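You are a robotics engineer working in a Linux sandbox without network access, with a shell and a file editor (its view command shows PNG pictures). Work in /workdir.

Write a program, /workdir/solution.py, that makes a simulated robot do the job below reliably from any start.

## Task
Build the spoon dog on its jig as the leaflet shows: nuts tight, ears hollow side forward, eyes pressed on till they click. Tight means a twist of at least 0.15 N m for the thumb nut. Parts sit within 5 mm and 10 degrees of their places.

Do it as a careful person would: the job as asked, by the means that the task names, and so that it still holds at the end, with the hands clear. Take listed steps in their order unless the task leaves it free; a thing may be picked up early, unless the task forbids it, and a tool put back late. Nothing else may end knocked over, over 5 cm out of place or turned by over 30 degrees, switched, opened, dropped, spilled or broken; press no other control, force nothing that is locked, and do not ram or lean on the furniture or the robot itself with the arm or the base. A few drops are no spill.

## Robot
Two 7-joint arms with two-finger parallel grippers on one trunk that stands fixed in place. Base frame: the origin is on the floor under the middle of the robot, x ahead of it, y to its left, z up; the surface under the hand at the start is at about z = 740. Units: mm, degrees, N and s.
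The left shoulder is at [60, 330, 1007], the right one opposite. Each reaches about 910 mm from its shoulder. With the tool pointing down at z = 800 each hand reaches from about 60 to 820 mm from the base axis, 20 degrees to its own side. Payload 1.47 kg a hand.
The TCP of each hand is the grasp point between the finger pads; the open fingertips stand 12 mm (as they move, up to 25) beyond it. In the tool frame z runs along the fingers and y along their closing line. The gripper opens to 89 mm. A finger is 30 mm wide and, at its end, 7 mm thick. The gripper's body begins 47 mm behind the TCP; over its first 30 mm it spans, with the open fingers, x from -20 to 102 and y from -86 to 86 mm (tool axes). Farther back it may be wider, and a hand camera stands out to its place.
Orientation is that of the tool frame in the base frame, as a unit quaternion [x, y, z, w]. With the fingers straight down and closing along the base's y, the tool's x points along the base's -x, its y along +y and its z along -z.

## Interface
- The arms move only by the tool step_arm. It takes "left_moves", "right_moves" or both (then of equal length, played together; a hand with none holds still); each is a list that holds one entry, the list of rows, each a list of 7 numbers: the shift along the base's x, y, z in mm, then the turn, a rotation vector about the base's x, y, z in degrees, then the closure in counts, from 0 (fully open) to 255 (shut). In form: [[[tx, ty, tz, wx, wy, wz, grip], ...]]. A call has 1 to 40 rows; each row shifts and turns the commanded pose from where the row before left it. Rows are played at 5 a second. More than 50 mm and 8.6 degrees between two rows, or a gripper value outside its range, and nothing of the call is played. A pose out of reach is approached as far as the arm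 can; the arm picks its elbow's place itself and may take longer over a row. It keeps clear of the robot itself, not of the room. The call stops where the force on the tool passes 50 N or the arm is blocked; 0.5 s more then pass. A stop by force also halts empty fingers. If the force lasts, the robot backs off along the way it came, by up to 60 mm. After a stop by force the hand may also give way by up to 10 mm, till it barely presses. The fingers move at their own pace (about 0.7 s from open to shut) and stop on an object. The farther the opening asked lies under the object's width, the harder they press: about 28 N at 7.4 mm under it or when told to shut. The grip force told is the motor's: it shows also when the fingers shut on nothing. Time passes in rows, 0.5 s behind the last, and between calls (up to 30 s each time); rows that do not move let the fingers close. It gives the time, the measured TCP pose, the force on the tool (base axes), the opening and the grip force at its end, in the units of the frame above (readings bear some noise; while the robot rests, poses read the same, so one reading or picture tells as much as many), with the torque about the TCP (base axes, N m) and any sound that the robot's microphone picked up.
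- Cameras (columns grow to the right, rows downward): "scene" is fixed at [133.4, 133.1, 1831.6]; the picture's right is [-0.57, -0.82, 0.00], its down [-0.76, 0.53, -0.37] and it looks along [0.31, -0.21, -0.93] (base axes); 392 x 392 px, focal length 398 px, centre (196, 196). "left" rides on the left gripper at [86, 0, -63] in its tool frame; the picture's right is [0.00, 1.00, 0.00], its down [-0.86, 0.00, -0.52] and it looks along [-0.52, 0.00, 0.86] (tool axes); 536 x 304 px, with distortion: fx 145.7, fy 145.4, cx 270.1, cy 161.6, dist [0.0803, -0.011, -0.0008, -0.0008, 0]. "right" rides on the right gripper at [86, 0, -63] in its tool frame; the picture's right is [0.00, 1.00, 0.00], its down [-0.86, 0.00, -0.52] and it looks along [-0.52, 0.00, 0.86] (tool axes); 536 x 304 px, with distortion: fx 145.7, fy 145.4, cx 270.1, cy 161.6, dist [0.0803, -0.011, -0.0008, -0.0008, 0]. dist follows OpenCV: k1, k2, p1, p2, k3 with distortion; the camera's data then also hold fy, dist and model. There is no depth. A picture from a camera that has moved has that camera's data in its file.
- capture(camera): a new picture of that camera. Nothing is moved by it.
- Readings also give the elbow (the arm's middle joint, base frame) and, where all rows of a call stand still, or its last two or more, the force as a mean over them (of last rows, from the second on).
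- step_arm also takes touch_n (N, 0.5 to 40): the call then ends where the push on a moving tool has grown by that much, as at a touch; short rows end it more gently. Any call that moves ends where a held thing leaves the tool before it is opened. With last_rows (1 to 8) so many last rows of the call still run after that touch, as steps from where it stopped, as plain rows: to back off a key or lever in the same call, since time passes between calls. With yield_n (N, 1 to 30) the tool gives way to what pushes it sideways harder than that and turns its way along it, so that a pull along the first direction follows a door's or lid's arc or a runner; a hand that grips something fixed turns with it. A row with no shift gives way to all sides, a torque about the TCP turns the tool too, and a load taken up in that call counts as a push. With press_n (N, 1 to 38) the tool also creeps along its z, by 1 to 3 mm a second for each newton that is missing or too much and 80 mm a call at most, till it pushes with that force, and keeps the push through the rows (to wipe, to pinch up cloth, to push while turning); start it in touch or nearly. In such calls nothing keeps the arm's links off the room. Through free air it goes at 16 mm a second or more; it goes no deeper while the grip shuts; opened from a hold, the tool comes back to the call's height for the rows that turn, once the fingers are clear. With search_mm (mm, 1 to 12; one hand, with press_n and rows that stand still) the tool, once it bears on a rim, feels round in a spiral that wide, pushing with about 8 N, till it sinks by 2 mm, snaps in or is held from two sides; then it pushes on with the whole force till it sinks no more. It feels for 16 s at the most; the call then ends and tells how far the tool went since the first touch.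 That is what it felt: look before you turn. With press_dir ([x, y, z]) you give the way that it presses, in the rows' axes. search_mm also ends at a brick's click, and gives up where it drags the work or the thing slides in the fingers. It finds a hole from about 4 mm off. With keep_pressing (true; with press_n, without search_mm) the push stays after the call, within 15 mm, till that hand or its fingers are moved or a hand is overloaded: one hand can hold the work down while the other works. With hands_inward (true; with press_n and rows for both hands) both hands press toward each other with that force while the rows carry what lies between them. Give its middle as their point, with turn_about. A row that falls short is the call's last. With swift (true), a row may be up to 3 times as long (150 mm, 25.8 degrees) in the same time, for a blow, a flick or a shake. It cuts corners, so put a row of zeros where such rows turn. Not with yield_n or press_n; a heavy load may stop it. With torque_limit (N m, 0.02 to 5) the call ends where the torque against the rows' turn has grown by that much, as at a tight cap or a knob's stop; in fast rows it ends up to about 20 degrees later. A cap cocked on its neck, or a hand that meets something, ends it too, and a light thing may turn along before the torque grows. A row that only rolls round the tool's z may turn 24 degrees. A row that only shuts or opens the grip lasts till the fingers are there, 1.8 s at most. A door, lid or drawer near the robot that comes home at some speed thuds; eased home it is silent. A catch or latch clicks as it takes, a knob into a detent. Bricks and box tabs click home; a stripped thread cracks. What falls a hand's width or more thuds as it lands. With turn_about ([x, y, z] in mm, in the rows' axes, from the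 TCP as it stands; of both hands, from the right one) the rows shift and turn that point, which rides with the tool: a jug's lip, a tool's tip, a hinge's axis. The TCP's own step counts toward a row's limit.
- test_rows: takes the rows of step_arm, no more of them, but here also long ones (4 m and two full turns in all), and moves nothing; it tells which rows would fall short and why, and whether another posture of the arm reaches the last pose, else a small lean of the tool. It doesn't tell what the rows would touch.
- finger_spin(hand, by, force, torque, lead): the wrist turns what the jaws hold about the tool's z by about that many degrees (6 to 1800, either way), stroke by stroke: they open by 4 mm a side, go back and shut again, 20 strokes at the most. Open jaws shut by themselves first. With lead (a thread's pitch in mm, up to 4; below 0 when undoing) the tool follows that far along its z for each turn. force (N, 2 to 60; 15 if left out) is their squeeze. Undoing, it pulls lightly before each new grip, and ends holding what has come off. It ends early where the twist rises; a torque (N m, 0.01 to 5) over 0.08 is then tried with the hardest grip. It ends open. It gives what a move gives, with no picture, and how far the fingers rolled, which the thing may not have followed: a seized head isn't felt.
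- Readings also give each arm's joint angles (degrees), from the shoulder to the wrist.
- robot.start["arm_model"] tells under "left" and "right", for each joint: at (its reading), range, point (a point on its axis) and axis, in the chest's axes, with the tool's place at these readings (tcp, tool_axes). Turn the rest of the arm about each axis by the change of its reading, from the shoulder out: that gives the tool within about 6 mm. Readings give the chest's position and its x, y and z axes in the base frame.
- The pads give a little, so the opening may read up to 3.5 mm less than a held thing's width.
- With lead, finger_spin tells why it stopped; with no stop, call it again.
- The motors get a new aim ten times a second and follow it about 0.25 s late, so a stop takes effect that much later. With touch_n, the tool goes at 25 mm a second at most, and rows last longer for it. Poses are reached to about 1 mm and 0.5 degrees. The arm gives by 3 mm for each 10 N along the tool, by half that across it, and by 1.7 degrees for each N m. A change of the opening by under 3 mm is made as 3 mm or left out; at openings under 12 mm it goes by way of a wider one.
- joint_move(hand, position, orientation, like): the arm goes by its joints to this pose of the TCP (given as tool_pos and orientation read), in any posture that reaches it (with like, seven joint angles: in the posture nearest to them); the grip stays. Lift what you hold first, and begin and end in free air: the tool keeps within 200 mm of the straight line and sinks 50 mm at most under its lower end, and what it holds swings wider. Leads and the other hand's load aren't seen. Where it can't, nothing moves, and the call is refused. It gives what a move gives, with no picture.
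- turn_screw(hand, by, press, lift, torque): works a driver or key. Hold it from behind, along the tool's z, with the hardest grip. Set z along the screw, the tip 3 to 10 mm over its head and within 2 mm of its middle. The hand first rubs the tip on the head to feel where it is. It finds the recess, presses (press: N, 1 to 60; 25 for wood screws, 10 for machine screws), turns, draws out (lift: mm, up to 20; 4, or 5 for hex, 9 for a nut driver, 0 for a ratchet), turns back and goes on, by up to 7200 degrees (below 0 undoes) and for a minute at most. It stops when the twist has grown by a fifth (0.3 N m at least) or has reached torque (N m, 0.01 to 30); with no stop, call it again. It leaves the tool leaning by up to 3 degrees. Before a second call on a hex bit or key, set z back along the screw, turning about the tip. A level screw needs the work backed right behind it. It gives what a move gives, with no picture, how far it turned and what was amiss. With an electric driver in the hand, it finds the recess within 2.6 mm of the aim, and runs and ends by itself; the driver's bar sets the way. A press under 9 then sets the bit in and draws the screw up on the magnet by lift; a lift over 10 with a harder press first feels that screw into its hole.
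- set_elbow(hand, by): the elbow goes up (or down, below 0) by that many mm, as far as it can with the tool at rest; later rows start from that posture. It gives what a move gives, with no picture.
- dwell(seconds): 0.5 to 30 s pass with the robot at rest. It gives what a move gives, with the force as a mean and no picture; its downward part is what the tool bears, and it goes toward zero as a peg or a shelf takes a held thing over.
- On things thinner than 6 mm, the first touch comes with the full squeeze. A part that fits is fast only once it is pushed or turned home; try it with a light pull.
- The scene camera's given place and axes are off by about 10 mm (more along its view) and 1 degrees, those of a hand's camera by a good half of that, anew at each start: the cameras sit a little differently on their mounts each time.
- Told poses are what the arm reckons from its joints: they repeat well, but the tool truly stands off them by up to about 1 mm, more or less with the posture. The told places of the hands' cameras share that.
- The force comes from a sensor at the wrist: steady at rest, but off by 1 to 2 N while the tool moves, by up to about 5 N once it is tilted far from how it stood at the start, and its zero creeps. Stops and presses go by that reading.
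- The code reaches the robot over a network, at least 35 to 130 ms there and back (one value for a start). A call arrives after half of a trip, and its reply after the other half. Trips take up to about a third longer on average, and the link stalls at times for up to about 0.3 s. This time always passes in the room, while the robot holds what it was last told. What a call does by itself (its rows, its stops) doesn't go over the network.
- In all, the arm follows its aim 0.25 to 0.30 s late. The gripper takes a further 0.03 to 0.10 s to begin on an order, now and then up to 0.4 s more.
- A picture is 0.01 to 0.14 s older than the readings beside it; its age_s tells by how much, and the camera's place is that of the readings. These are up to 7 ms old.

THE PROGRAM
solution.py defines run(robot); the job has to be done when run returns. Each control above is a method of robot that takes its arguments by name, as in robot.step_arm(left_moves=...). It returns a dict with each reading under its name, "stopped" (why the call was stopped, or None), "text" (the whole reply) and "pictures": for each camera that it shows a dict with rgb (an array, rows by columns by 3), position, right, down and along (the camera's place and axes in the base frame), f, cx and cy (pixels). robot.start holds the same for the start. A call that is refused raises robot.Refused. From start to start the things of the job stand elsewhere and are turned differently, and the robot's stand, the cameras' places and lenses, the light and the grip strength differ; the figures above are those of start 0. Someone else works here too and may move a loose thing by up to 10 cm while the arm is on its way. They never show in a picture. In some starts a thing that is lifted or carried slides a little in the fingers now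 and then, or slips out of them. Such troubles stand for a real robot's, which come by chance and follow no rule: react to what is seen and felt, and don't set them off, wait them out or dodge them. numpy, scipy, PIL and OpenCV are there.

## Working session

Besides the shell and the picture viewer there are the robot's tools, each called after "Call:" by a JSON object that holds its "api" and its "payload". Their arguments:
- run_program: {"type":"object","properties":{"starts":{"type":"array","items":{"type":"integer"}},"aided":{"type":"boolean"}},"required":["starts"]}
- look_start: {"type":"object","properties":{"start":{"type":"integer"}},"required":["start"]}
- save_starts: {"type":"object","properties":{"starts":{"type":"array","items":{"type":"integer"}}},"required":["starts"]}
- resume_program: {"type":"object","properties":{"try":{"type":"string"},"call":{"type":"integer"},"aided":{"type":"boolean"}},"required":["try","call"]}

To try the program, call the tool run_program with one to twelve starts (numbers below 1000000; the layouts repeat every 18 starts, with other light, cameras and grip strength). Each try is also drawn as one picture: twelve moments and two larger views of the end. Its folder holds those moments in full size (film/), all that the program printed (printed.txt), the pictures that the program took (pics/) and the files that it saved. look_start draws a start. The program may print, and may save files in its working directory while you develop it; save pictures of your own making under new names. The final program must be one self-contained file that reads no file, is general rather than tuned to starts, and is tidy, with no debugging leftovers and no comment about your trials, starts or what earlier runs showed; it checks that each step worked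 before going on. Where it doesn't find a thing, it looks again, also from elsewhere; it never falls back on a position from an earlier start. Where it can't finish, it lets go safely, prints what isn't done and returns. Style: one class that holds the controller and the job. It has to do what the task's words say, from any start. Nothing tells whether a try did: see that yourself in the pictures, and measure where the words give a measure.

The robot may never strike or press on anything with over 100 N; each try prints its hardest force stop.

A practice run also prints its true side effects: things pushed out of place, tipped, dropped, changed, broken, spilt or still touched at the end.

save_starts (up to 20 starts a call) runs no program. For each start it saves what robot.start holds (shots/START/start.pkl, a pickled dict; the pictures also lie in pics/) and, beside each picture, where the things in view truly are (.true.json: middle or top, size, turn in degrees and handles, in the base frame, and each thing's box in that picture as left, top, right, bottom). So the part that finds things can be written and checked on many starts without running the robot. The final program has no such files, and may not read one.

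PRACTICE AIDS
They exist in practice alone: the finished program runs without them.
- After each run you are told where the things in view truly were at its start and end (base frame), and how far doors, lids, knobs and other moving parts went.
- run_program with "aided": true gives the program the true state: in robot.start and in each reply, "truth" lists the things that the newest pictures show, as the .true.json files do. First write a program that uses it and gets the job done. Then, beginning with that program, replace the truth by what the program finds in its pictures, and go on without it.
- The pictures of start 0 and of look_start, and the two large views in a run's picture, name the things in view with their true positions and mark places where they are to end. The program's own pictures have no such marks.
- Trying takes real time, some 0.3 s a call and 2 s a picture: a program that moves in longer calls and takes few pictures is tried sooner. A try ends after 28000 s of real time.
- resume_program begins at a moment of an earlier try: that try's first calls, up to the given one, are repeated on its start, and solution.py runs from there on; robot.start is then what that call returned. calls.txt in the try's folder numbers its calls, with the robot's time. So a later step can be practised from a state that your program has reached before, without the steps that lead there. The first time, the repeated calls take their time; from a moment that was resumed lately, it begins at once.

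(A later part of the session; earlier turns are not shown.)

```bash
cd /workdir; cat src/j_job.py
```

```text
    # ------------------------------------------------------------ taking and leaving things

    def side_views(self, hand, base, away):
        """Two tool poses beside the given one that show what is before the fingers from different sides."""
        offsets = np.array(list(itertools.product((-50, -25, 0), (-45, -25, 0, 25, 45), (0, 25, 55))), float)
        moves = offsets @ np.array([base[:3, 0], base[:3, 1], away])
        tools = np.array([shift(move * share) @ base for move in moves for share in (0.25, 0.5, 0.75, 1)] + [base])
        clear = self.tool_room(hand, tools)
        joints, awkward = inverse(self.arms[hand], np.concatenate([tools[3::4], [base]]))
        fine = (clear[:-1].reshape(-1, 4).min(1) > min(12, clear[-1] - 2)) & np.isfinite(awkward[:-1])
        fine &= np.abs(joints[:-1] - joints[-1]).max(1) < 60
        if not fine.any():
            return base, base
        return [tools[3::4][np.where(fine, offsets @ [-0.6, side, -0.4], -np.inf).argmax()] for side in (1, -1)]

    def come_up_to(self, hand, target, away, short):
        """Brings the tool to that many mm short of a pose, by way of places that show it from different sides.
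        Returns the pictures from these places."""
        near, base = shift(away * short) @ target, shift(away * (short + 25)) @ target
        if np.isinf(inverse(self.arms[hand], base[None])[1][0]):
            base = near
        first, second = self.side_views(hand, base, away)
        self.travel(hand, first, 2)
        pictures = [self.picture(hand)]
        for way in ((base, second), (base, near)):
            self.line(hand, *way, stride=20.0, rest=2)
            pictures.append(self.picture(hand))
        return pictures

    def beside(self, thing):
        """All else that may hide a thing from a camera, the fingers that hold something included."""
        fingers = [make_thing(make_kind("fingers", finger_mesh(self.gap(hand)), 9.0), self.tool(hand))
                   for hand in HANDS if self.held[hand]]
        return [each for each in self.things if each is not thing] + fingers

    def locate(self, pictures, thing, T):
        """The pose, near the given one, that a loose or held thing has in close pictures."""
        seen = make_thing(thing.kind, T)
        level = stands(seen) and not self.holder(thing)
        doubt = np.array([2.5, 2.5, 1.5, *((0.4, 0.4, 2.5) if level else (3, 3, 4))])
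        if len(thing.likes) > 1 and not level:
            doubt[3:] = 8
        score = fit(pictures, seen, doubt, self.beside(thing), rounds=4)
        self.note("locate", thing.name, score, "was", thing.score, untwist(inv(T) @ seen.pose) * [1, 1, 1, 57.3, 57.3, 57.3])
        if score < min(0.33, 0.6 * thing.score):
            raise Lost(thing, f"the {thing.name} isn't where it was")
        if len(thing.likes) > 1:
            lean = Rotation.align_vectors(seen.pose[:3, 2], T[:3, 2])[0].as_matrix()
            return pose(lean @ T[:3, :3], middle_of(seen)) @ shift(-thing.middle)
        return seen.pose

    def take(self, thing, way, T):
        """Closes a hand on a thing that has about that pose."""
        hand, giver, tip = way.hand, self.holder(thing), finger_tip(way.width)
        self.set_gap(hand, opening(way.width))
        points = apply(inv(way.tool), thing.points)
        depth = tip - points[(np.abs(points[:, 0]) < 20) & (np.abs(points[:, 1]) < way.width / 2 + 12), 2].min()
        short = min(depth, 40) + 10
        T = self.locate(self.come_up_to(hand, T @ way.tool, -(T @ way.tool)[:3, 2], short), thing, T)
        target = over_floor(T @ way.tool, way.width, self.things) if way.low else T @ way.tool
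        if not giver:
            thing.pose, near = T, around(self.obstacles(hand, thing), target[:3, 3])
            if self.room(target[None], opening(way.width), near)[0] < -1.5:
                raise Trouble(f"no room for the fingers at the {thing.name}")
        self.line(hand, target @ shift(0, 0, 5 - short), stride=5.0)
        if way.low:
            self.feel(hand, target @ shift(0, 0, 5), 3.0, 1.5)
        else:
            self.feel(hand, target, 5.0, 4.0)
        self.note("at grasp", thing.name, (inv(target) @ self.tool(hand))[:3, 3])
        if (inv(target) @ self.tool(hand))[2, 3] < -2.5:
            self.line(hand, self.tool(hand) @ shift(0, 0, -short))
            raise Lost(thing, f"the fingers met something at the {thing.name}")
        self.set_gap(hand, 0.0)
        self.note("closed", self.gap(hand), "for", way.width, self.readings[hand + "_ft_force"])
        least = way.width - 4.5 if len(thing.likes) > 1 and way.then != "put down" else 0.8
        if not least < self.gap(hand) < way.width + 3.2:
            self.let_go(hand, short, way.width)
            raise Lost(thing, f"the fingers didn't close on the {thing.name}")
        in_hand = inv(self.tool(hand)) @ T
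        thing.in_hand = shift(0, -apply(in_hand, way.centre)[1], 0) @ in_hand
        width = thing.width if giver else None
        thing.width, thing.centre, thing.gap, thing.misses = way.width, way.centre, self.gap(hand), 0
        self.held[hand], thing.pose, thing.down = thing, self.tool(hand) @ thing.in_hand, -self.tool(hand)[2, :3]
        if giver:
            self.let_go(giver, 50, width)

    def let_go(self, hand, distance, width):
        """Opens the fingers and draws them back."""
        self.held[hand] = None
        self.set_gap(hand, opening(width))
        backs = [self.tool(hand) @ shift(0, 0, -length) for length in (distance, distance / 2, 12)]
        reached = np.isfinite(inverse(self.arms[hand], np.array(backs), self.joints(hand))[1])
        self.line(hand, backs[reached.argmax() if reached.any() else -1], stride=8.0)

    def lift(self, hand):
        """Raises what a hand has just taken: straight out of a rest, else slantwise away from what is near it."""
        thing = self.held[hand]
        ways = [Z] + [unit(turn(Z, yaw)[:3, 0] + rise * Z) for rise in (1.2, 0.4) for yaw in range(0, 360, 45)]
        lengths = (8, 13, 18, 24, 30, 37, 45)[2 * thing.racked:]
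        tools = np.array([shift(way * length) @ self.tool(hand) for way in ways for length in lengths])
        clear = self.tool_room(hand, tools).reshape(len(ways), -1).clip(None, 12)
        free = clear[0].min() > 6 and clear[0, 2:].min() > 10
        worth = clear.min(1) + 0.4 * clear[:, -1] + 2 * (np.arange(len(ways)) == 0)
        best = 0 if free or thing.racked else worth.argmax()
        self.note("lift", best, clear[0].min(), clear[best].min(), clear[best, -1])
        thing.racked = False
        self.line(hand, shift(ways[best] * (18 if free else 45)) @ self.tool(hand), stride=6.0)

    def watch(self, hand):
        """The other hand's pictures of what a hand holds, from sides square to its own camera's."""
        thing, pictures = self.held[hand], []
        points = apply(thing.in_hand, thinned(thing.points, thing.radius))
        sides_seen = [unit((self.tool(hand) @ MOUNT)[:3, 3] - middle_of(thing))]

        def dislike(tools, sides):
            eyes = (inv(self.tool(hand)) @ tools @ MOUNT)[:, None, None, :3, 3]
            sights = points[:, None] + unit(eyes - points[:, None]) * np.vstack([5, 12, 22, 35, 55, 80, 110])
            screened = hand_distance(sights.reshape(-1, 3), self.gap(hand)).reshape(sights.shape[:3]).min(2) < 0
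            return 6 * screened.mean(1) + 5 * ((sides @ np.transpose(sides_seen)) ** 2).sum(1)

        self.set_gap(other(hand), 60.0)
        for _ in range(2):
            with contextlib.suppress(Blocked):
                pictures.append(self.look_at(other(hand), middle_of(thing), 115 + 0.6 * thing.radius, dislike))
                sides_seen.append(unit(camera(pictures[-1])[:3, 3] - middle_of(thing)))
                self.note("watch", sides_seen[-1] * 10, norm(camera(pictures[-1])[:3, 3] - middle_of(thing)), "own", sides_seen[0] * 10)
        self.park(other(hand))
        return pictures

    def measure_hold(self, hand, own, watched):
        """Fits the pose that a thing has in the hand, where it may have slid, to that hand's own pictures and the
        other hand's; returns how far it was off."""
        thing, tool = self.held[hand], self.tool(hand)
        pictures = [Record(**{**vars(picture), "told": tool, "load": picture.load[:0]}) for picture in own] + watched
        axes, others = tool @ shift(apply(thing.in_hand, thing.centre)), self.beside(thing)

        def refit(T, doubt=(0.8, 0.5, 0.8, 1.5, 2, 1.5)):
            guess = make_thing(thing.kind, T)
            guess.score = fit(pictures, guess, np.array(doubt), others, axes, rounds=4)
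            return guess

        seen = refit(thing.pose)
        self.note("  first fit", seen.score)
        for drop, swing in sorted(itertools.product((0, 7, 14, 21), (0, -10, 10, -20, 20, -30, 30)), key=norm):
            slide = shift(drop * thing.down) @ turn(Y, np.degrees(swing / max(thing.radius, 40)))
            guess = refit(axes @ slide @ inv(axes) @ thing.pose, (1.5, 0.6, 3, 2.5, 7 if thing.radius > 12 else 3, 4))
            if guess.score > max((1.3 if swing else 1.1) * seen.score, seen.score + max(guess.marks, 25) ** -0.5):
                seen = refit(guess.pose)
            if seen.score > 0.5 or not watched:
                break
        change = apart(thing.kind, seen.pose, thing.pose)
        self.note("in hand", thing.name, drop, swing, seen.score, seen.marks,
                  apply(inv(tool) @ seen.pose, thing.centre) - apply(thing.in_hand, thing.centre), untwist(inv(tool) @ seen.pose @ inv(thing.in_hand))[3:] * 57.3)
        if seen.score < 0.3:
            thing.misses += 1
            raise Trouble(f"the {thing.name} can't be made out in the fingers")
        thing.pose, thing.in_hand = seen.pose, inv(tool) @ seen.pose
        thing.misses += 0.4 * (change > 3)
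        return change

    def set_aside(self, hand, goal):
        """Sets what a hand holds down on the table, from a little above."""
        thing = self.held[hand]
        target = goal @ inv(thing.in_hand)
        self.line(hand, shift(0, 0, 12) @ target, stride=6.0)
        self.feel(hand, shift(0, 0, -4) @ target, 3.0, 1.5)
        self.note("set down", thing.name, (inv(goal) @ thing.pose)[:3, 3])
        self.let_go(hand, 40, thing.width)
        if thing.misses or not (stands(thing) and thing.pose[2, 2] > 0):
            self.look_closely(thing)

    def put_down(self, hand):
        """Feels what a hand holds down onto the table, however it may sit in the fingers."""
        thing = self.held[hand]
        self.park(other(hand))
        turns = np.array([facing((0, 0, 0), 0, lean) @ turn(Z, roll) for lean in (0, 25, 50)
                          for roll in range(0, 360, 90 if lean else 360)])
        riding = np.concatenate([apply(thing.in_hand, thing.points), hand_points(round(self.gap(hand)))])
        turns[:, 2, 3] = 30 - apply(turns, riding)[..., 2].min(1)
        points = thinned(self.obstacles(hand, with_other=False), 8.0)
        for goals in self.places_aside(thing, turns @ thing.in_hand):
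            tools = goals @ inv(thing.in_hand)
            cost = self.posture_cost(hand, tools, points)[0] + apply(goals, thing.middle[None])[:, 0, 2] / 6
            cost[(self.tool_room(hand, tools) < 10) | (self.tool_room(hand, shift(0, 0, -22) @ tools) < 5)] = np.inf
            if np.isfinite(cost).any():
                self.travel(hand, tools[cost.argmin()])
                self.feel(hand, shift(0, 0, -60) @ self.tool(hand), 3.0, 3.0)
                return self.let_go(hand, 60, thing.width + 15)
        raise Trouble(f"no room to put the {thing.name} down")

    def shake_out(self, hand):
        """Opens shut fingers low over the table: a small thing that has slipped may lie behind their pads."""
        self.held[hand] = thing = make_thing(EYE, self.tool(hand))
        thing.in_hand, thing.gap, thing.width = shift(0, 0, finger_tip(0) - 12), 0.0, 60.0
        with contextlib.suppress(Trouble):
            self.put_down(hand)
        self.note("shaken out", hand, self.gap(hand))
        self.held[hand] = None

    def nudge(self, way):
        """Pushes a thing along the floor with the shut fingers' tips."""
        hand, thing = way.hand, way.thing
        self.note("nudge", thing.name, hand, way.cost, way.move, "z", way.start[:3, 2], "x", way.start[:3, 0])
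        self.set_gap(hand, 0.0)
        seen = self.locate(self.come_up_to(hand, way.start, -way.start[:3, 2], 30), thing, thing.pose)
        start = shift(((apply(seen, thing.middle) - middle_of(thing)) * [1, 1, 0]).clip(-2, 2)) @ way.start
        self.line(hand, start @ shift(0, 0, -22), stride=5.0)
        if not self.feel(hand, start @ shift(0, 0, -4), 3.0, 3.0):
            met = self.feel(hand, shift(0, 0, -2.5) @ start, 3.0, 1.0)
            start = shift(0, 0, 1.5) @ self.tool(hand) if met else start
            self.line(hand, start, stride=1.0)
            self.note("  at start", met, self.tool(hand)[:3, 3] - way.start[:3, 3])
            self.feel(hand, shift(way.push) @ start, 4.0, 3.0)
            self.note("  pushed", self.tool(hand)[:3, 3] - start[:3, 3], self.force(hand))
            thing.pose = shift(self.tool(hand)[:3, 3] - start[:3, 3]) @ thing.pose
            self.feel(hand, start, 4.0, 4.0)
        self.line(hand, self.tool(hand) @ shift(0, 0, -45), stride=6.0)
        self.set_gap(hand, 6.0)
        raise Lost(thing, f"the {thing.name} had to be pushed from where it lay")

    def carry_out(self, way):
        """Does the next move of a plan: pushes its thing, takes it, sets it down or passes it on."""
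        hand, thing = way.hand, way.thing
        if way.then == "nudge":
            self.park(other(hand))
            return self.nudge(way)
        self.note("way", thing.name, hand, way.then, way.cost, "width", way.width, "tip", apply(way.tool, finger_tip(way.width) * Z),
                  "z", way.tool[:3, 2], "leans", [round(angle((T @ way.tool)[:3, 2], -Z)) for T in way.poses])
        self.park(other(hand))
        if not self.held[hand]:
            self.take(thing, way, way.poses[0])
            thing.misses = MOST_MISSES * (way.then == "put down")
            return self.lift(hand)
        halt = way.meeting if way.then == "pass" else shift(0, 0, 30) @ way.poses[-1]
        self.travel(hand, halt @ inv(thing.in_hand), 2)
        if self.measure_hold(hand, [self.picture(hand)], self.watch(hand)) > 3:
            return
        if way.then == "pass":
            self.take(thing, way.taker, thing.pose)
        else:
            self.set_aside(hand, way.poses[-1])

    # ------------------------------------------------------------ mounting

    def align(self, pictures, support):
        """Fits the pose that a support has for the hand that took the pictures, and carries the dog along."""
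        before, turns = support.pose, [1.0, 1.0, 3.0]
        if support.kind is not SKULL:
            support.pose = pose(self.jig.pose[:3, :3], middle_of(support)) @ shift(-support.middle)
            turns = [0.03, 0.03, 0.1]
< truncated lines 253-342 >
...(self.held[hand].in_hand)
        try:
            self.line(hand, over, shift(0, 0, -10) @ over, stride=2.5, rest=4)
            hanging = self.force(hand)[2]
            if not self.find_way_in(hand, step, goal) or step.finish == "rest" and not self.lower(hand, step, goal):
                raise Trouble(f"the {step.name} stays {self.off_seat(hand, goal)[2]:.1f} mm off its seat")
            if step.finish == "screw" and not self.start_thread(hand, hanging):
                raise Trouble(f"the {step.name}'s thread hasn't caught")
        except Trouble:
            self.line(hand, shift(0, 0, over[2, 3] - self.tool(hand)[2, 3]) @ self.tool(hand), stride=5.0)
            raise

    def tighten(self, hand):
        """Spins a nut down its stud and tells whether it got tight."""
        for _ in range(5):
            reply = self.call("finger_spin", hand=hand, by=1800, force=20, torque=NUT_TORQUE, lead=PITCH)
            self.grip[hand] = counts(self.gap(hand))
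            self.note("spin", reply.get("fingers rolled"), self.tool(hand)[:3, 3])
            if "torque asked for" in (reply["stopped"] or ""):
                return True
            if self.gap(hand) < 10:
                break
        return False

    def tighten_again(self, nut):
        """Goes back to a nut on its stud, spins it on and tells whether it got tight."""
        ways = [way for hand in HANDS for way in self.cheapest(hand, nut, False, nut.pose @ nut.likes, True)]
        if not ways:
            return False
        way = min(ways, key=lambda way: way.cost)
        target = way.poses[0] @ way.tool
        self.park(other(way.hand))
        self.set_gap(way.hand, opening(way.width))
        pictures = self.come_up_to(way.hand, target, Z, 30)
        fits = [make_thing(NUT, shift(0, 0, rise) @ nut.pose) for rise in (0, 4, 8)]
        seen = max(fits, key=lambda each: fit(pictures, each, np.array([2, 2, 2, 0.5, 0.5, 1]), self.beside(nut)))
        self.feel(way.hand, shift(middle_of(seen) - middle_of(nut)) @ target, 5.0, 3.0)
        self.set_gap(way.hand, 0.0)
        tight = self.tighten(way.hand)
        self.let_go(way.hand, 35, way.width)
        return tight

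    def press_till_click(self, hand, forces):
        """Presses ever harder, and gives way to the sideways force, which would cock an eye on its pin."""
        start, zero, given = self.tool(hand)[2, 3], self.force(hand), np.zeros(2)
        for force in forces:
            if not self.clicked() and start - self.tool(hand)[2, 3] < 3:
                aside = 0.7 * (self.force(hand) - zero)[:2].clip(-4, 4)
                self.press(hand, force, aside=aside)
                given += aside
                self.note("press", force, self.tool(hand)[2, 3] - start, self.force(hand) - zero)
        self.press(hand, 5, 12, -given)
        self.note("eased", self.tool(hand)[2, 3] - start, self.readings[hand + "_ft_force"])

    def press_from_above(self, eye):
        """Presses an eye that sits on its pin home with the shut fingers' tips."""
        top = middle_of(eye) + (eye.middle[2] + finger_tip(0)) * Z
        tools, choices = np.array([facing(top, yaw) for yaw in range(0, 360, 15)]), []
        for hand in HANDS:
            points = self.obstacles(hand, eye, with_other=False)
            awkward = self.posture_cost(hand, shift(0, 0, 25) @ tools, thinned(points, 12.0))[0]
            awkward -= self.room(tools, 0, around(points, top)).clip(None, 3)
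            choices.append((awkward.min(), hand, tools[awkward.argmin()]))
        _, hand, target = min(choices, key=lambda choice: choice[0])
        self.park(other(hand))
        self.set_gap(hand, 0.0)
        self.travel(hand, shift(0, 0, 25) @ target)
        self.line(hand, shift(0, 0, 8) @ target, stride=5.0)
        if self.feel(hand, shift(0, 0, -3) @ target, 3.0, 1.0):
            self.note("tips", self.tool(hand)[:3, 3] - target[:3, 3])
            self.press_till_click(hand, (15, 22, 28, 33, 38, 38))
        self.line(hand, shift(0, 0, 30) @ target, stride=6.0)
        self.set_gap(hand, 20.0)

    def clicked(self):
        """Whether an eye was heard to click on, and not to pop off since."""
        heard = " ".join(self.sounds)
        return max(heard.rfind("snap"), heard.rfind("click")) > heard.rfind("pop")

    def mount(self, step, way):
        """Puts the part that a hand holds in its place, lets go and checks the result. Tells if it did: a part
        that has moved much in the fingers needs a new plan."""
        hand, thing, support = way.hand, way.thing, self.find(step.support)
        self.park(other(hand))
        like = inv(support.pose @ step.seat) @ way.poses[-1]
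        pictures = self.come_up_to(hand, way.poses[-1] @ inv(thing.in_hand), Z, step.entry + 20)
        self.align(pictures, support)
        change = self.measure_hold(hand, pictures, self.agree_on(self.watch(hand), support))
        self.sounds, goal = [], support.pose @ step.seat @ like
        if len(thing.likes) > 1:
            goal = goal @ turn(Z, heading(inv(goal) @ thing.pose) * goal[2, 2])
        if change > 8 or change > 2.5 and not self.cheapest(hand, thing, False, goal[None], step.finish == "screw"):
            return False
        self.insert(hand, step, goal)
        if step.finish == "click":
            self.press_till_click(hand, (12, 18, 23, 28))
        self.held[hand], thing.placed, step.thing = None, True, thing
        step.fast = self.tighten(hand) if step.finish == "screw" else step.finish == "rest" or self.clicked()
        thing.pose = support.pose @ step.seat
        self.let_go(hand, 35, thing.width)
        base, pictures = self.tool(hand), []
        for view in self.side_views(hand, base, Z):
            self.line(hand, base, view, rest=2)
            pictures.append(self.picture(hand))
        self.check(step, pictures)
        return True

    def shown_in_place(self, step, pictures):
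        """How well the pictures bear out that a step's part is on its seat."""
        seen, others = make_thing(step.kind, step.thing.pose), [each for each in self.things if each is not step.thing]
        pivot = shift(seen.pose[:3, 3] + Z * (POST_TOP + 10) * (step.seat[2, 3] < 0))
        score = fit(pictures, seen, np.array([1.0, 1.0, 2.0, 2.5, 2.5, 2.5]), others, pivot, rounds=4)
        self.note("inspect", step.name, score, seen.marks, middle_of(seen) - middle_of(step.thing), untwist(inv(step.thing.pose) @ seen.pose)[3:] * 57.3)
        return score

    def check(self, step, pictures):
        """Makes sure that a step's part is in its place and fast. One that isn't to be seen there is looked for;
        if it is nowhere else and was felt or heard to go home, it is taken to be hidden in its place."""
        thing = step.thing
        if self.shown_in_place(step, pictures) < 0.42 and self.shown_in_place(step, self.views_of(thing)) < 0.42:
            self.things.remove(thing)
            self.doubted.append(thing)
            try:
                self.recover(thing)
            finally:
                self.doubted.remove(thing)
                if thing.kind in self.missing() and (step.fast or step.finish == "click"):
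                    self.things.append(thing)
            if thing not in self.things:
                step.thing = None
                raise Trouble(f"the {step.name} has come off")
            print(f"The {step.name} can't be made out in its place.")
        if step.finish == "click" and not step.fast:
            self.press_from_above(thing)
            step.fast = self.clicked()
        if step.finish == "screw" and not step.fast:
            step.fast = self.tighten_again(thing)
        if not step.fast:
            if step.finish == "click":
                thing.pose, thing.placed, thing.racked, step.thing = shift(0, 0, 1.2) @ thing.pose, False, True, None
            raise Trouble(f"the {step.name} isn't fast")

    # ------------------------------------------------------------ the job

    def way_aside(self, thing):
        for rests in (usual_rests(thing), thing.rests):
            ways = list(itertools.islice(self.ways_aside(thing, rests), 3))
            if ways:
                return min(ways, key=lambda way: way.cost)
        raise Trouble(f"no way to set the {thing.name} aside")

    def way_to_clear(self, step):
        """The next move in setting aside what a hand holds to no purpose, or what lies where the dog is to stand."""
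        things = [thing for thing in self.held.values() if thing and thing.kind is not step.kind]
        if not any(self.held.values()) and step in self.steps[:5]:
            things = [thing for thing in self.loose(NUT) + self.loose(EYE) if on_slab(middle_of(thing), self.jig, -4)]
        for thing in things:
            with contextlib.suppress(Trouble):
                return self.way_aside(thing)
            ways = [] if self.holder(thing) else list(self.nudges(thing))
            if ways:
                return min(ways, key=lambda way: way.cost)
        return None

    def loose(self, kind):
        return [thing for thing in self.things if thing.kind is kind and not thing.placed]

    def recover(self, thing):
        """Looks for a thing that has gone from its place, and closely at all that turns up."""
        known = list(self.things)
        self.search([thing.kind], near=middle_of(thing))
        for found in [each for each in self.things if each not in known and each.grips and not each.racked]:
            self.look_closely(found)

    def fell_in_place(self, step, thing):
        """Whether a part that was lost over its seat has come down on it, or a nut on the dog near it."""
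        seat = make_thing(step.kind, self.find(step.support).pose @ step.seat)
        reach = 70 if step.kind is NUT else 35
        if thing.kind is not step.kind or norm((middle_of(seat) - middle_of(thing))[:2]) > reach:
            return False
        pictures, fits = self.views_of(seat), []
        for rise in (0, step.entry / 2, step.entry):
            fits.append(make_thing(step.kind, shift(0, 0, rise) @ seat.pose))
            fits[-1].score = fit(pictures, fits[-1], np.array([1.5, 1.5, 2, 4, 4, 6]), self.things, rounds=4)
        seen = max(fits, key=lambda each: each.score)
        self.note("fell in place?", [(each.score, apart(step.kind, each.pose, seat.pose)) for each in fits])
        if seen.score < 0.45 or (seen.pose - seat.pose)[2, 3] < -2.5:
            seen = perched_nut(pictures, middle_of(seat), self.things) if step.kind is NUT and pictures else None
            self.note("perched?", seen and (seen.score, seen.marks, middle_of(seen), seen.pose[:3, 2]))
            if not seen or seen.score < 0.36:
                return False
        seen.racked = True
        self.things.append(seen)
        if apart(step.kind, seen.pose, seat.pose) < (step.entry if step.finish == "screw" else 3):
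            seen.pose, seen.placed, step.thing, step.fast = seat.pose, True, seen, step.finish == "rest"
        return True

    def next_way(self, step):
        """The next move toward a step's end."""
        for hand, thing in self.held.items():
            if thing and thing.misses >= MOST_MISSES:
                self.put_down(hand)
                raise Lost(thing, f"the {thing.name} was put down")
        for thing in self.loose(step.kind) if not any(self.held.values()) else ():
            upside_down = thing.kind in (NUT, EYE) and thing.pose[2, 2] < 0.9
            if (thing.score < 0.55 or upside_down) and not (thing.racked or thing.examined):
                self.look_closely(thing)
        if not self.loose(step.kind):
            self.recover(make_thing(step.kind, self.jig.pose))
        things = [thing for thing in self.loose(step.kind) if self.holder(thing)] or self.loose(step.kind)
        if not things:
            raise Trouble(f"no {step.kind.name} is to be seen")
        return self.way_to_clear(step) or self.plan(sorted(things, key=lambda thing: -thing.pose[2, 2]), step)

    def do(self, step):
        """Does one step of the leaflet, with new tries after mishaps."""
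        mishaps, lost = [], None
        for _ in range(60):
            way = None
            try:
                if lost:
                    thing, lost = lost, None
                    if not self.fell_in_place(step, thing):
                        self.recover(thing)
                if step.thing:
                    return self.check(step, [])
                way = self.next_way(step)
                if way.then != "mount" or not self.holder(way.thing):
                    self.carry_out(way)
                elif self.mount(step, way):
                    return
            except Trouble as trouble:
                self.note("TROUBLE", trouble)
                print(f"At the {step.name}: {trouble}.")
                mishaps.append(str(trouble))
                if isinstance(trouble, Lost) and not self.holder(trouble.thing):
                    lost = trouble.thing
                    self.things.remove(lost)
                for thing in filter(None, self.held.values()):
                    thing.misses += 1 if way else MOST_MISSES
                if way and ("slipped" not in mishaps[-1] or mishaps.count(mishaps[-1]) > 1):
                    self.shunned.append(way)
                if len(mishaps) > 16 or not way and mishaps.count(mishaps[-1]) > 2:
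                    break
        raise Trouble(f"the {step.name} can't be mounted: {mishaps[-1] if mishaps else 'too many moves'}")

    def prepare(self):
        pictures = self.find_the_jig()
        self.calibrate_cameras(pictures)
        self.search(self.missing(), pictures[6:])

    def last_look(self):
        """Checks once more the parts that no nut holds, and mounts again those that have come off."""
        for kinds in ((TAIL,), (EYE, EAR)):
            steps = [step for step in self.steps if step.kind in kinds]
            pictures = self.views_of(steps[0].thing, 150)
            for step in steps:
                if self.shown_in_place(step, pictures) < 0.42:
                    self.do(step)

    def withdraw(self):
        """Sets down what a hand still holds and takes both hands away from the work."""
        for hand in sorted(HANDS, key=lambda hand: not self.held[hand]):
            try:
                if self.held[hand]:
                    self.put_down(hand)
                self.park(hand)
            except Trouble as trouble:
                print(f"The {hand} hand stays where it is: {trouble}.")

    def build(self):
        try:
            self.prepare()
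            for step in self.steps:
                self.do(step)
            self.last_look()
        except Exception as trouble:
            self.note("STOPPED", traceback.format_exc())
            print(f"Stopped: {trouble}.")
        self.withdraw()
        left = [step.name for step in self.steps if not (step.thing and step.fast)]
        print("Not done: " + ", ".join(left) + "." if left else "The spoon dog is built.")
```

```bash
cd /workdir; sed -n 250,345p src/j_job.py; cat src/g_grasp.py
```

```text
        if support.kind is not SKULL:
            support.pose = pose(self.jig.pose[:3, :3], middle_of(support)) @ shift(-support.middle)
            turns = [0.03, 0.03, 0.1]
        score = fit(pictures, support, np.array([1.8, 1.8, 1.2, *turns]),
                    [each for each in self.things if each not in self.held.values()], rounds=4)
        change = shift(middle_of(support) - apply(before, support.middle))
        self.note("align", support.name, score, support.marks, untwist(inv(before) @ support.pose) * [1, 1, 1, 57.3, 57.3, 57.3])
        if score < 0.22:
            support.pose = before
            raise Trouble(f"the {support.name} isn't as it should be")
        for thing in self.things:
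            if thing is not support and support.kind is not SKULL and (thing.placed or thing is self.jig):
                thing.pose = change @ thing.pose

    def agree_on(self, pictures, support):
        """Shifts pictures so that they show a support where it is known to be."""
        for picture in pictures:
            seen = make_thing(support.kind, support.pose)
            score = fit([picture], seen, np.array([1.2, 1.2, 1.2, 0.02, 0.02, 0.02]), self.beside(support))
            self.note("  agree", score, seen.marks, middle_of(support) - middle_of(seen))
            if score > 0.25:
                picture.told = shift(middle_of(support) - middle_of(seen)) @ picture.told
        return pictures

    def press(self, hand, force, rows=9, aside=(0, 0)):
        """Pushes down with that force, aslant by as much as the arm gives outward under it, and moves aside."""
        outward = unit((self.tool(hand)[:3, 3] - self.arms[hand].point[0]) * [1, 1, 0])
        self.play(hand, [[*np.divide(aside, 3), 0, 0, 0, 0, self.grip[hand]]] * 3 + self.still(hand, rows - 3),
                  press_n=force, press_dir=unit(-Z - 0.26 * outward).tolist())

    def off_seat(self, hand, goal):
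        return self.held[hand].pose[:3, 3] - goal[:3, 3]

    def peck(self, hand, step, goal, spot):
        """Lowers the held part over a spot near its seat till it touches or is well in. Tells where it then is."""
        off = self.off_seat(hand, goal)
        rise = max(step.entry + 3.5 - off[2], 4.0 * (off[2] < step.entry + 1.5))
        moves = [(0, 0, rise / 2), (0, 0, rise / 2), (*(spot - off[:2]), 0), (0, 0, 0)]
        self.play(hand, [[*move, 0, 0, 0, self.grip[hand]] for move in moves])
        self.feel(hand, shift(0, 0, step.inside - 4.5 - self.off_seat(hand, goal)[2]) @ self.tool(hand), 3.0, 1.0)
        self.note("  peck", spot, self.off_seat(hand, goal))
        return self.off_seat(hand, goal)

    def find_way_in(self, hand, step, goal):
        """Pecks about over a seat till the held part goes in. A shallow seat is told by the height of its rim."""
        inside, tries = step.inside, []
        if step.finish != "rest":
            aside, sink = {"click": (4.0, 2.5), "screw": (5.0, 1.5)}[step.finish]
            inside = self.peck(hand, step, goal, np.array([0.0, aside]))[2] - sink
        reach = step.play + min(1.6 + 0.8 * self.held[hand].misses, 2.4)
        for _ in range(12):
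            tries.append(self.peck(hand, step, goal, likeliest_hole(np.array(tries), step.play, reach)))
            if tries[-1][2] < inside:
                self.note("  in after", len(tries), step.name, tries[-1])
                return True
        return False

    def lower(self, hand, step, goal):
        """Lowers a part that has gone in onto its seat, working it free where it catches. Tells if it got there,
        or so near that it settles by itself."""
        near, deep = 4.5 if step.kind is TONGUE else 2.8, 5.5 if step.kind is TAIL else 2.8
        for force in (3, 4, 6, 8, 4, 6, 8):
            before = self.off_seat(hand, goal)[2]
            met = self.feel(hand, shift(0, 0, -before - deep - 1) @ self.tool(hand), force, 2.0 if before > 8 else 1.0)
            short = self.off_seat(hand, goal)[2]
            self.note("  down", self.off_seat(hand, goal), met, self.readings[hand + "_ft_force"])
            if not met or short < 1.5 or short < near and before - short < 0.4:
                break
            if force == 8:
                self.play(hand, self.still(hand, 3), press_n=7, search_mm=2, press_dir=[0, 0, -1])
                self.note("  search", self.off_seat(hand, goal))
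                self.press(hand, 1, 6)
        return -deep < self.off_seat(hand, goal)[2] < near

    def start_thread(self, hand, hanging):
        """Turns a nut on its stud's tip and tells by a light pull whether the thread has caught: the pull is
        stopped, or the dog's weight is added to the force that the nut gave when it hung free."""
        tool, axis = self.tool(hand), shift(middle_of(self.held[hand]))
        turns = (25, 50, 75, 50, 25, 0) if self.joints(hand)[6] < -90 else (-25, -50, -75)
        tools = [axis @ turn(Z, degrees) @ inv(axis) @ tool for degrees in turns]
        self.play(hand, rows_along([tool, *tools], self.grip[hand], 2.0) + self.still(hand))
        tool = self.tool(hand)
        stopped = self.feel(hand, shift(0, 0, 4.5) @ tool, 2.2, 1.0)
        self.play(hand, self.still(hand, 4))
        rise, pull = self.tool(hand)[2, 3] - tool[2, 3], hanging - self.force(hand)[2]
        self.note("  thread", stopped, rise, pull)
        if pull > 1.0:
            self.feel(hand, shift(0, 0, -1) @ tool, pull, 1.0)
        return pull > 1.0 or stopped and rise < 3

    def insert(self, hand, step, goal):
        """Puts the held part on its seat, or as far as it goes by hand, from just over it."""
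        over = shift(0, 0, step.entry + 14) @ goal @ inv(self.held[hand].in_hand)
        try:
            self.line(hand, over, shift(0, 0, -10) @ over, stride=2.5, rest=4)
            hanging = self.force(hand)[2]


# ---------------------------------------------------------------- grasps and the leaflet's steps

NUT_TORQUE, PITCH = 0.25, 1.0
MOST_MISSES = 4  # after so many mishaps with one hold, the thing is put down as it is
DOWNWARD = np.array([spin @ turn(Y, lean) @ inv(spin) @ turn(Z, yaw) @ turn(X, 180) for lean in (0, 22, 44)
                     for spin in SPINS[::3 if lean else 24] for yaw in range(0, 360, 20)])


def opening(width):
    """The gap with which the fingers come to a thing and leave it."""
    return round(max(width + 8, 14))


def thinned(points, spacing):
    cells = np.int64(np.floor(points / spacing)) @ [1 << 40, 1 << 20, 1]
    return points[np.unique(cells, return_index=True)[1]]


def around(points, place):
    """The points near a place, the sparser the farther off they are."""
    far = norm(points - place)
    return np.concatenate([points[far < 45], thinned(points[(far >= 45) & (far < 90)], 5.0),
                           thinned(points[(far >= 90) & (far < 420)], 11.0)])


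def grasps_at(site, flips):
    """Tool poses that put the pads on a grip site, and how poor a hold each gives."""
    centre, tools, costs = site.line.mean(0), [], []
    level = X if abs(site.closing[2]) > 0.99 else unit(np.cross(site.closing, Z))
    for closing, degrees in itertools.product((site.closing, -site.closing)[:flips], range(0, 360, 15)):
        way = turn(closing, degrees)[:3, :3] @ level
        axes = np.column_stack([np.cross(closing, way), closing, way])
        x, _, z = ((site.line - centre) @ axes).T
        tips = np.unique(np.round(z.max() * np.array([0.3, 0.7, 1, 1, 1, 1]) + [0, 0, 0.5, 3, 6, 12]))
        for tip, side in itertools.product(tips, (0, -7, 7, -11.5, 11.5, -17, 17)):
            inset = np.minimum(15 - np.abs(x - side), tip - z)
            if (inset > 0.3).mean() > 0.45:
                tools.append(pose(axes, centre) @ shift(side, 0, tip - finger_tip(site.width)))
                costs.append(site.cost + 3 * (inset <= 0.3).mean() + (side / 16) ** 2 + tip / 30
                             + (max(0, 5 - inset[inset > 0.3].mean()) / 2.5) ** 2)
    return np.array(tools), np.array(costs)


def usable(kind, site, tools, cost, low=False):
    """Those of the grasps on a site in which nothing but the pads touches the thing."""
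    points = around(kind.points, site.line.mean(0))
    clear = hand_clearance(tools, site.width + 4, points, 2.0)
    tools, cost = tools[clear > 0.9], (cost + 1.5 * (2 - clear))[clear > 0.9]
    free = np.min([hand_clearance(tools @ shift(0, 0, -back), opening(site.width), points, 2.0)
                   for back in (0, 12, 26)], 0) > 1.5
    return Record(tool=tools[free], cost=cost[free], width=np.full(free.sum(), site.width),
                  centre=np.tile(site.line.mean(0), (free.sum(), 1)), low=np.full(free.sum(), low))


def together(records):
    return Record(**{key: np.concatenate([getattr(each, key) for each in records]) for key in vars(records[0])})


@functools.lru_cache(maxsize=None)
def grasps_of(kind):
    """The grasps of a kind, in its own axes."""
    return together([usable(kind, site, *grasps_at(site, 1 if len(kind.likes) > 1 else 2)) for site in kind.grips])


def over_floor(tool, width, things):
    """The tool pose next to this one with the fingers straight down and their tips just over the floor."""
    outer = opening(width) / 2 + 7
    tips = apply(tool, np.array([(x, y, finger_tip(width)) for x in (-15, 15) for y in (-outer, outer)]))
    height = floor_under(tips, things).max() + 0.45 + max(finger_tip(width), finger_tip(opening(width)))
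    return shift(*tips.mean(0)[:2], height) @ turn(Z, heading(tool)) @ turn(X, 180)


def low_grasps(thing, things):
    """More grasps for a thing where it lies flat: with the fingertips on the floor."""
    for site in thing.grips:
        closing, line = thing.pose[:3, :3] @ site.closing, apply(thing.pose, site.line)
        if len(thing.likes) == 1 and abs(closing[2]) < 0.3 and (line[:, 2] - floor_under(line, things)).mean() < 6:
            start = shift(line.mean(0)) @ turn(Z, np.degrees(np.arctan2(closing[1], closing[0])) + 90) @ turn(X, 180)
            sides = np.repeat([0, -7, 7, -11.5, 11.5], 2)
            tools = [over_floor(start @ turn(Z, 180 * number) @ shift(side, 0, 0), site.width, things)
                     for number, side in enumerate(sides)]
            if (apply(inv(tools[0]), line)[:, 2] < finger_tip(site.width) + 0.2).mean() > 0.6:
                cost = site.cost + 2 + (sides / 16) ** 2
                yield usable(thing.kind, site, inv(thing.pose) @ np.array(tools), cost, True)


def rough_grasps(thing, things):
    """More grasps for a thing where it lies, across any part that the fingers can straddle. It may turn in them."""
    points = apply(thing.pose, thing.points)
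    corners = np.array([(x, y, finger_tip(10)) for x in (-15, 15) for y in (-14, 14)])
    for spot in thinned(points, 8 + thing.radius / 8):
        tools = shift(spot) @ DOWNWARD @ shift(0, 0, 5 - finger_tip(10))
        tips = apply(tools, corners)
        tools[:, 2, 3] += np.maximum(0, 1.2 + floor_under(tips, things) - tips[..., 2]).max(1)
        x, y, z = np.moveaxis(apply(inv(tools), points[norm(points - spot) < 60]), -1, 0)
        between = (np.abs(x) < 16) & (np.abs(y) < 30) & (z < finger_tip(10))
        held = between & (np.abs(x) < 12) & (z < finger_tip(10) - 1.5)
        low, high = np.where(between, y, 30).min(1), np.where(between, y, -30).max(1)
        wedge = high - low - np.where(held, y, -30).max(1) + np.where(held, y, 30).min(1)
        tools[:, :3, 3] += tools[:, :3, 1] * (low + high)[:, None] / 2
        for width in (6, 12, 20, 28):
            fits = (held.sum(1) > 8) & (high - low <= width) & (high - low > width - 8)
            if fits.any():
                site = Record(line=apply(inv(thing.pose), spot[None]), width=width)
                cost = 5 + width / 6 + norm(spot - points.mean(0)) / 30 + wedge[fits]
                yield usable(thing.kind, site, inv(thing.pose) @ tools[fits], cost)


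def pushing_poses(own, way, floor):
    """Tool poses in which the shut fingers' tips are about to push a thing's points that way along the floor,
    and how ill they do it."""
    across, centre, top = np.cross(Z, way), own.mean(0), own[:, 2].max()
    turns = DOWNWARD[DOWNWARD[:, :3, 2] @ way > -0.4] @ shift(0, 0, -finger_tip(0))
    turns[:, 2, 3] += floor - apply(turns, hand_points(0))[..., 2].min(1)
    offsets = [(side, height) for side in (0, -9, 9) for height in (1.5, 5, 13.5) if height < max(top - floor - 3, 2)]
    tools = np.concatenate([shift(centre * [1, 1, 0] + side * across + height * Z) @ turns for side, height in offsets])
    backs = np.arange(((centre - own) @ way).max() + 24, 0, -2.0)
    touches = np.array([hand_clearance(shift(-back * way) @ tools, 0, own, 1.0) < 0.5 for back in backs])
    tools[:, :3, 3] -= backs[touches.argmax(0), None] * way
    distance = hand_distance(apply(inv(tools), own).reshape(-1, 3), 0).reshape(len(tools), -1)
    nearest = distance < distance.min(1, keepdims=True) + 0.8
    askew = nearest @ ((own - centre) @ across) / nearest.sum(1) / (own @ across).std()
    cost = (askew / 0.6) ** 2 + np.repeat(np.abs(offsets) @ [0.03, 0.04], len(turns))
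    fine = touches.any(0) & ~touches[0] & (cost < 2.5)
    return tools[fine], cost[fine]


def usual_rests(thing):
    """The poses in which a thing is best set down. One with a round foot may lean, as it rights itself."""
    if thing.kind in (NUT, EYE) and thing.pose[2, 2] < 0.9:
        leans = (15, 30) if thing.kind is EYE else (15,)
        return [np.eye(4)] + [shift(0, 0, lean / 10) @ turn(X, lean) @ spin for lean in leans for spin in SPINS[::3]]
    return thing.rests[:1] if thing.kind in STEADY else thing.rests[1:3]


def along_axis(grasps):
    """Which grasps hold a nut by its knurl so that the wrist's roll turns it."""
    off_axis = norm(grasps.centre[:, :2] - apply(grasps.tool, 22 * Z[None])[:, 0, :2])
    return (grasps.tool[:, 2, 2] < -0.997) & (off_axis < 3) & (grasps.width > 20)


def likeliest_hole(tries, play, reach):
    """Where, within reach, a hole with that much play most likely is, after tries (x, y, height) that came down
    on its rim."""
    if not len(tries):
        return np.zeros(2)
    spots = np.stack(np.meshgrid(*[np.linspace(-reach, reach, 31)] * 2), -1).reshape(-1, 2)
    far = norm(spots[:, None] - tries[:, :2])
    rim = tries[:, 2] - 0.6 * far.clip(None, play + 1.8)
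    cost = 0.5 * (norm(spots) / (1.0 + play)) ** 2 + 0.5 * len(tries) * rim.var(1) / 0.5 ** 2
    return spots[(cost - np.log(1.02 - np.exp(-0.5 * (far / play) ** 4)).sum(1)).argmin()]


def make_step(name, kind, support, seat, entry, play, finish="rest"):
    """A part's seat on its support, how far it goes from where the two first overlap, and by how much it may
    miss the way in. Within `inside` of its seat it has surely found that way."""
    return Record(name=name, kind=kind, support=support, seat=shift(seat), entry=entry, play=play, finish=finish,
                  inside=7.5 if finish == "screw" else entry - 3.8, thing=None, fast=False)


def leaflet_steps():
    studs = (("shoulder", SHOULDER), ("hip", HIP))
    steps = [make_step("spine", SPINE, JIG, (0, 0, POST_TOP), 10.0, 0.8)]
    steps += [make_step(kind.name, kind, SPINE, (HIP if hind else SHOULDER, 0, -POST_TOP), 22.5 if left else 30.5, 1.3)
              for (hind, left), kind in LEGS.items()]
    steps += [make_step(f"{name} spacer", SPACER, SPINE, (x, 0, 22.4), 14.6, 1.3) for name, x in studs]
    steps += [make_step(f"{name} nut", NUT, SPINE, (x, 0, 28.4), 8.6, 1.2, "screw") for name, x in studs]
    steps += [make_step("tail", TAIL, SPINE, (122, 0, 5.7), 12.0, 0.8),
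              make_step("tongue", TONGUE, SPINE, (NECK, 0, 42), 25.2, 1.3),
              make_step("skull", SKULL, SPINE, (NECK, 0, 48.8), 18.4, 1.3),
              make_step("neck nut", NUT, SPINE, (NECK, 0, 56.9), 10.3, 1.2, "screw")]
    steps += [make_step(f"{side} eye", EYE, SKULL, pin, 4.0, 0.6, "click") for side, pin in zip(HANDS, EYE_PINS)]
    steps += [make_step(f"{side} ear", EAR, SKULL, mouth - 12 * Z, 12.0, 0.8)
              for side, mouth in zip(HANDS, EAR_SOCKETS)]
    return steps
```

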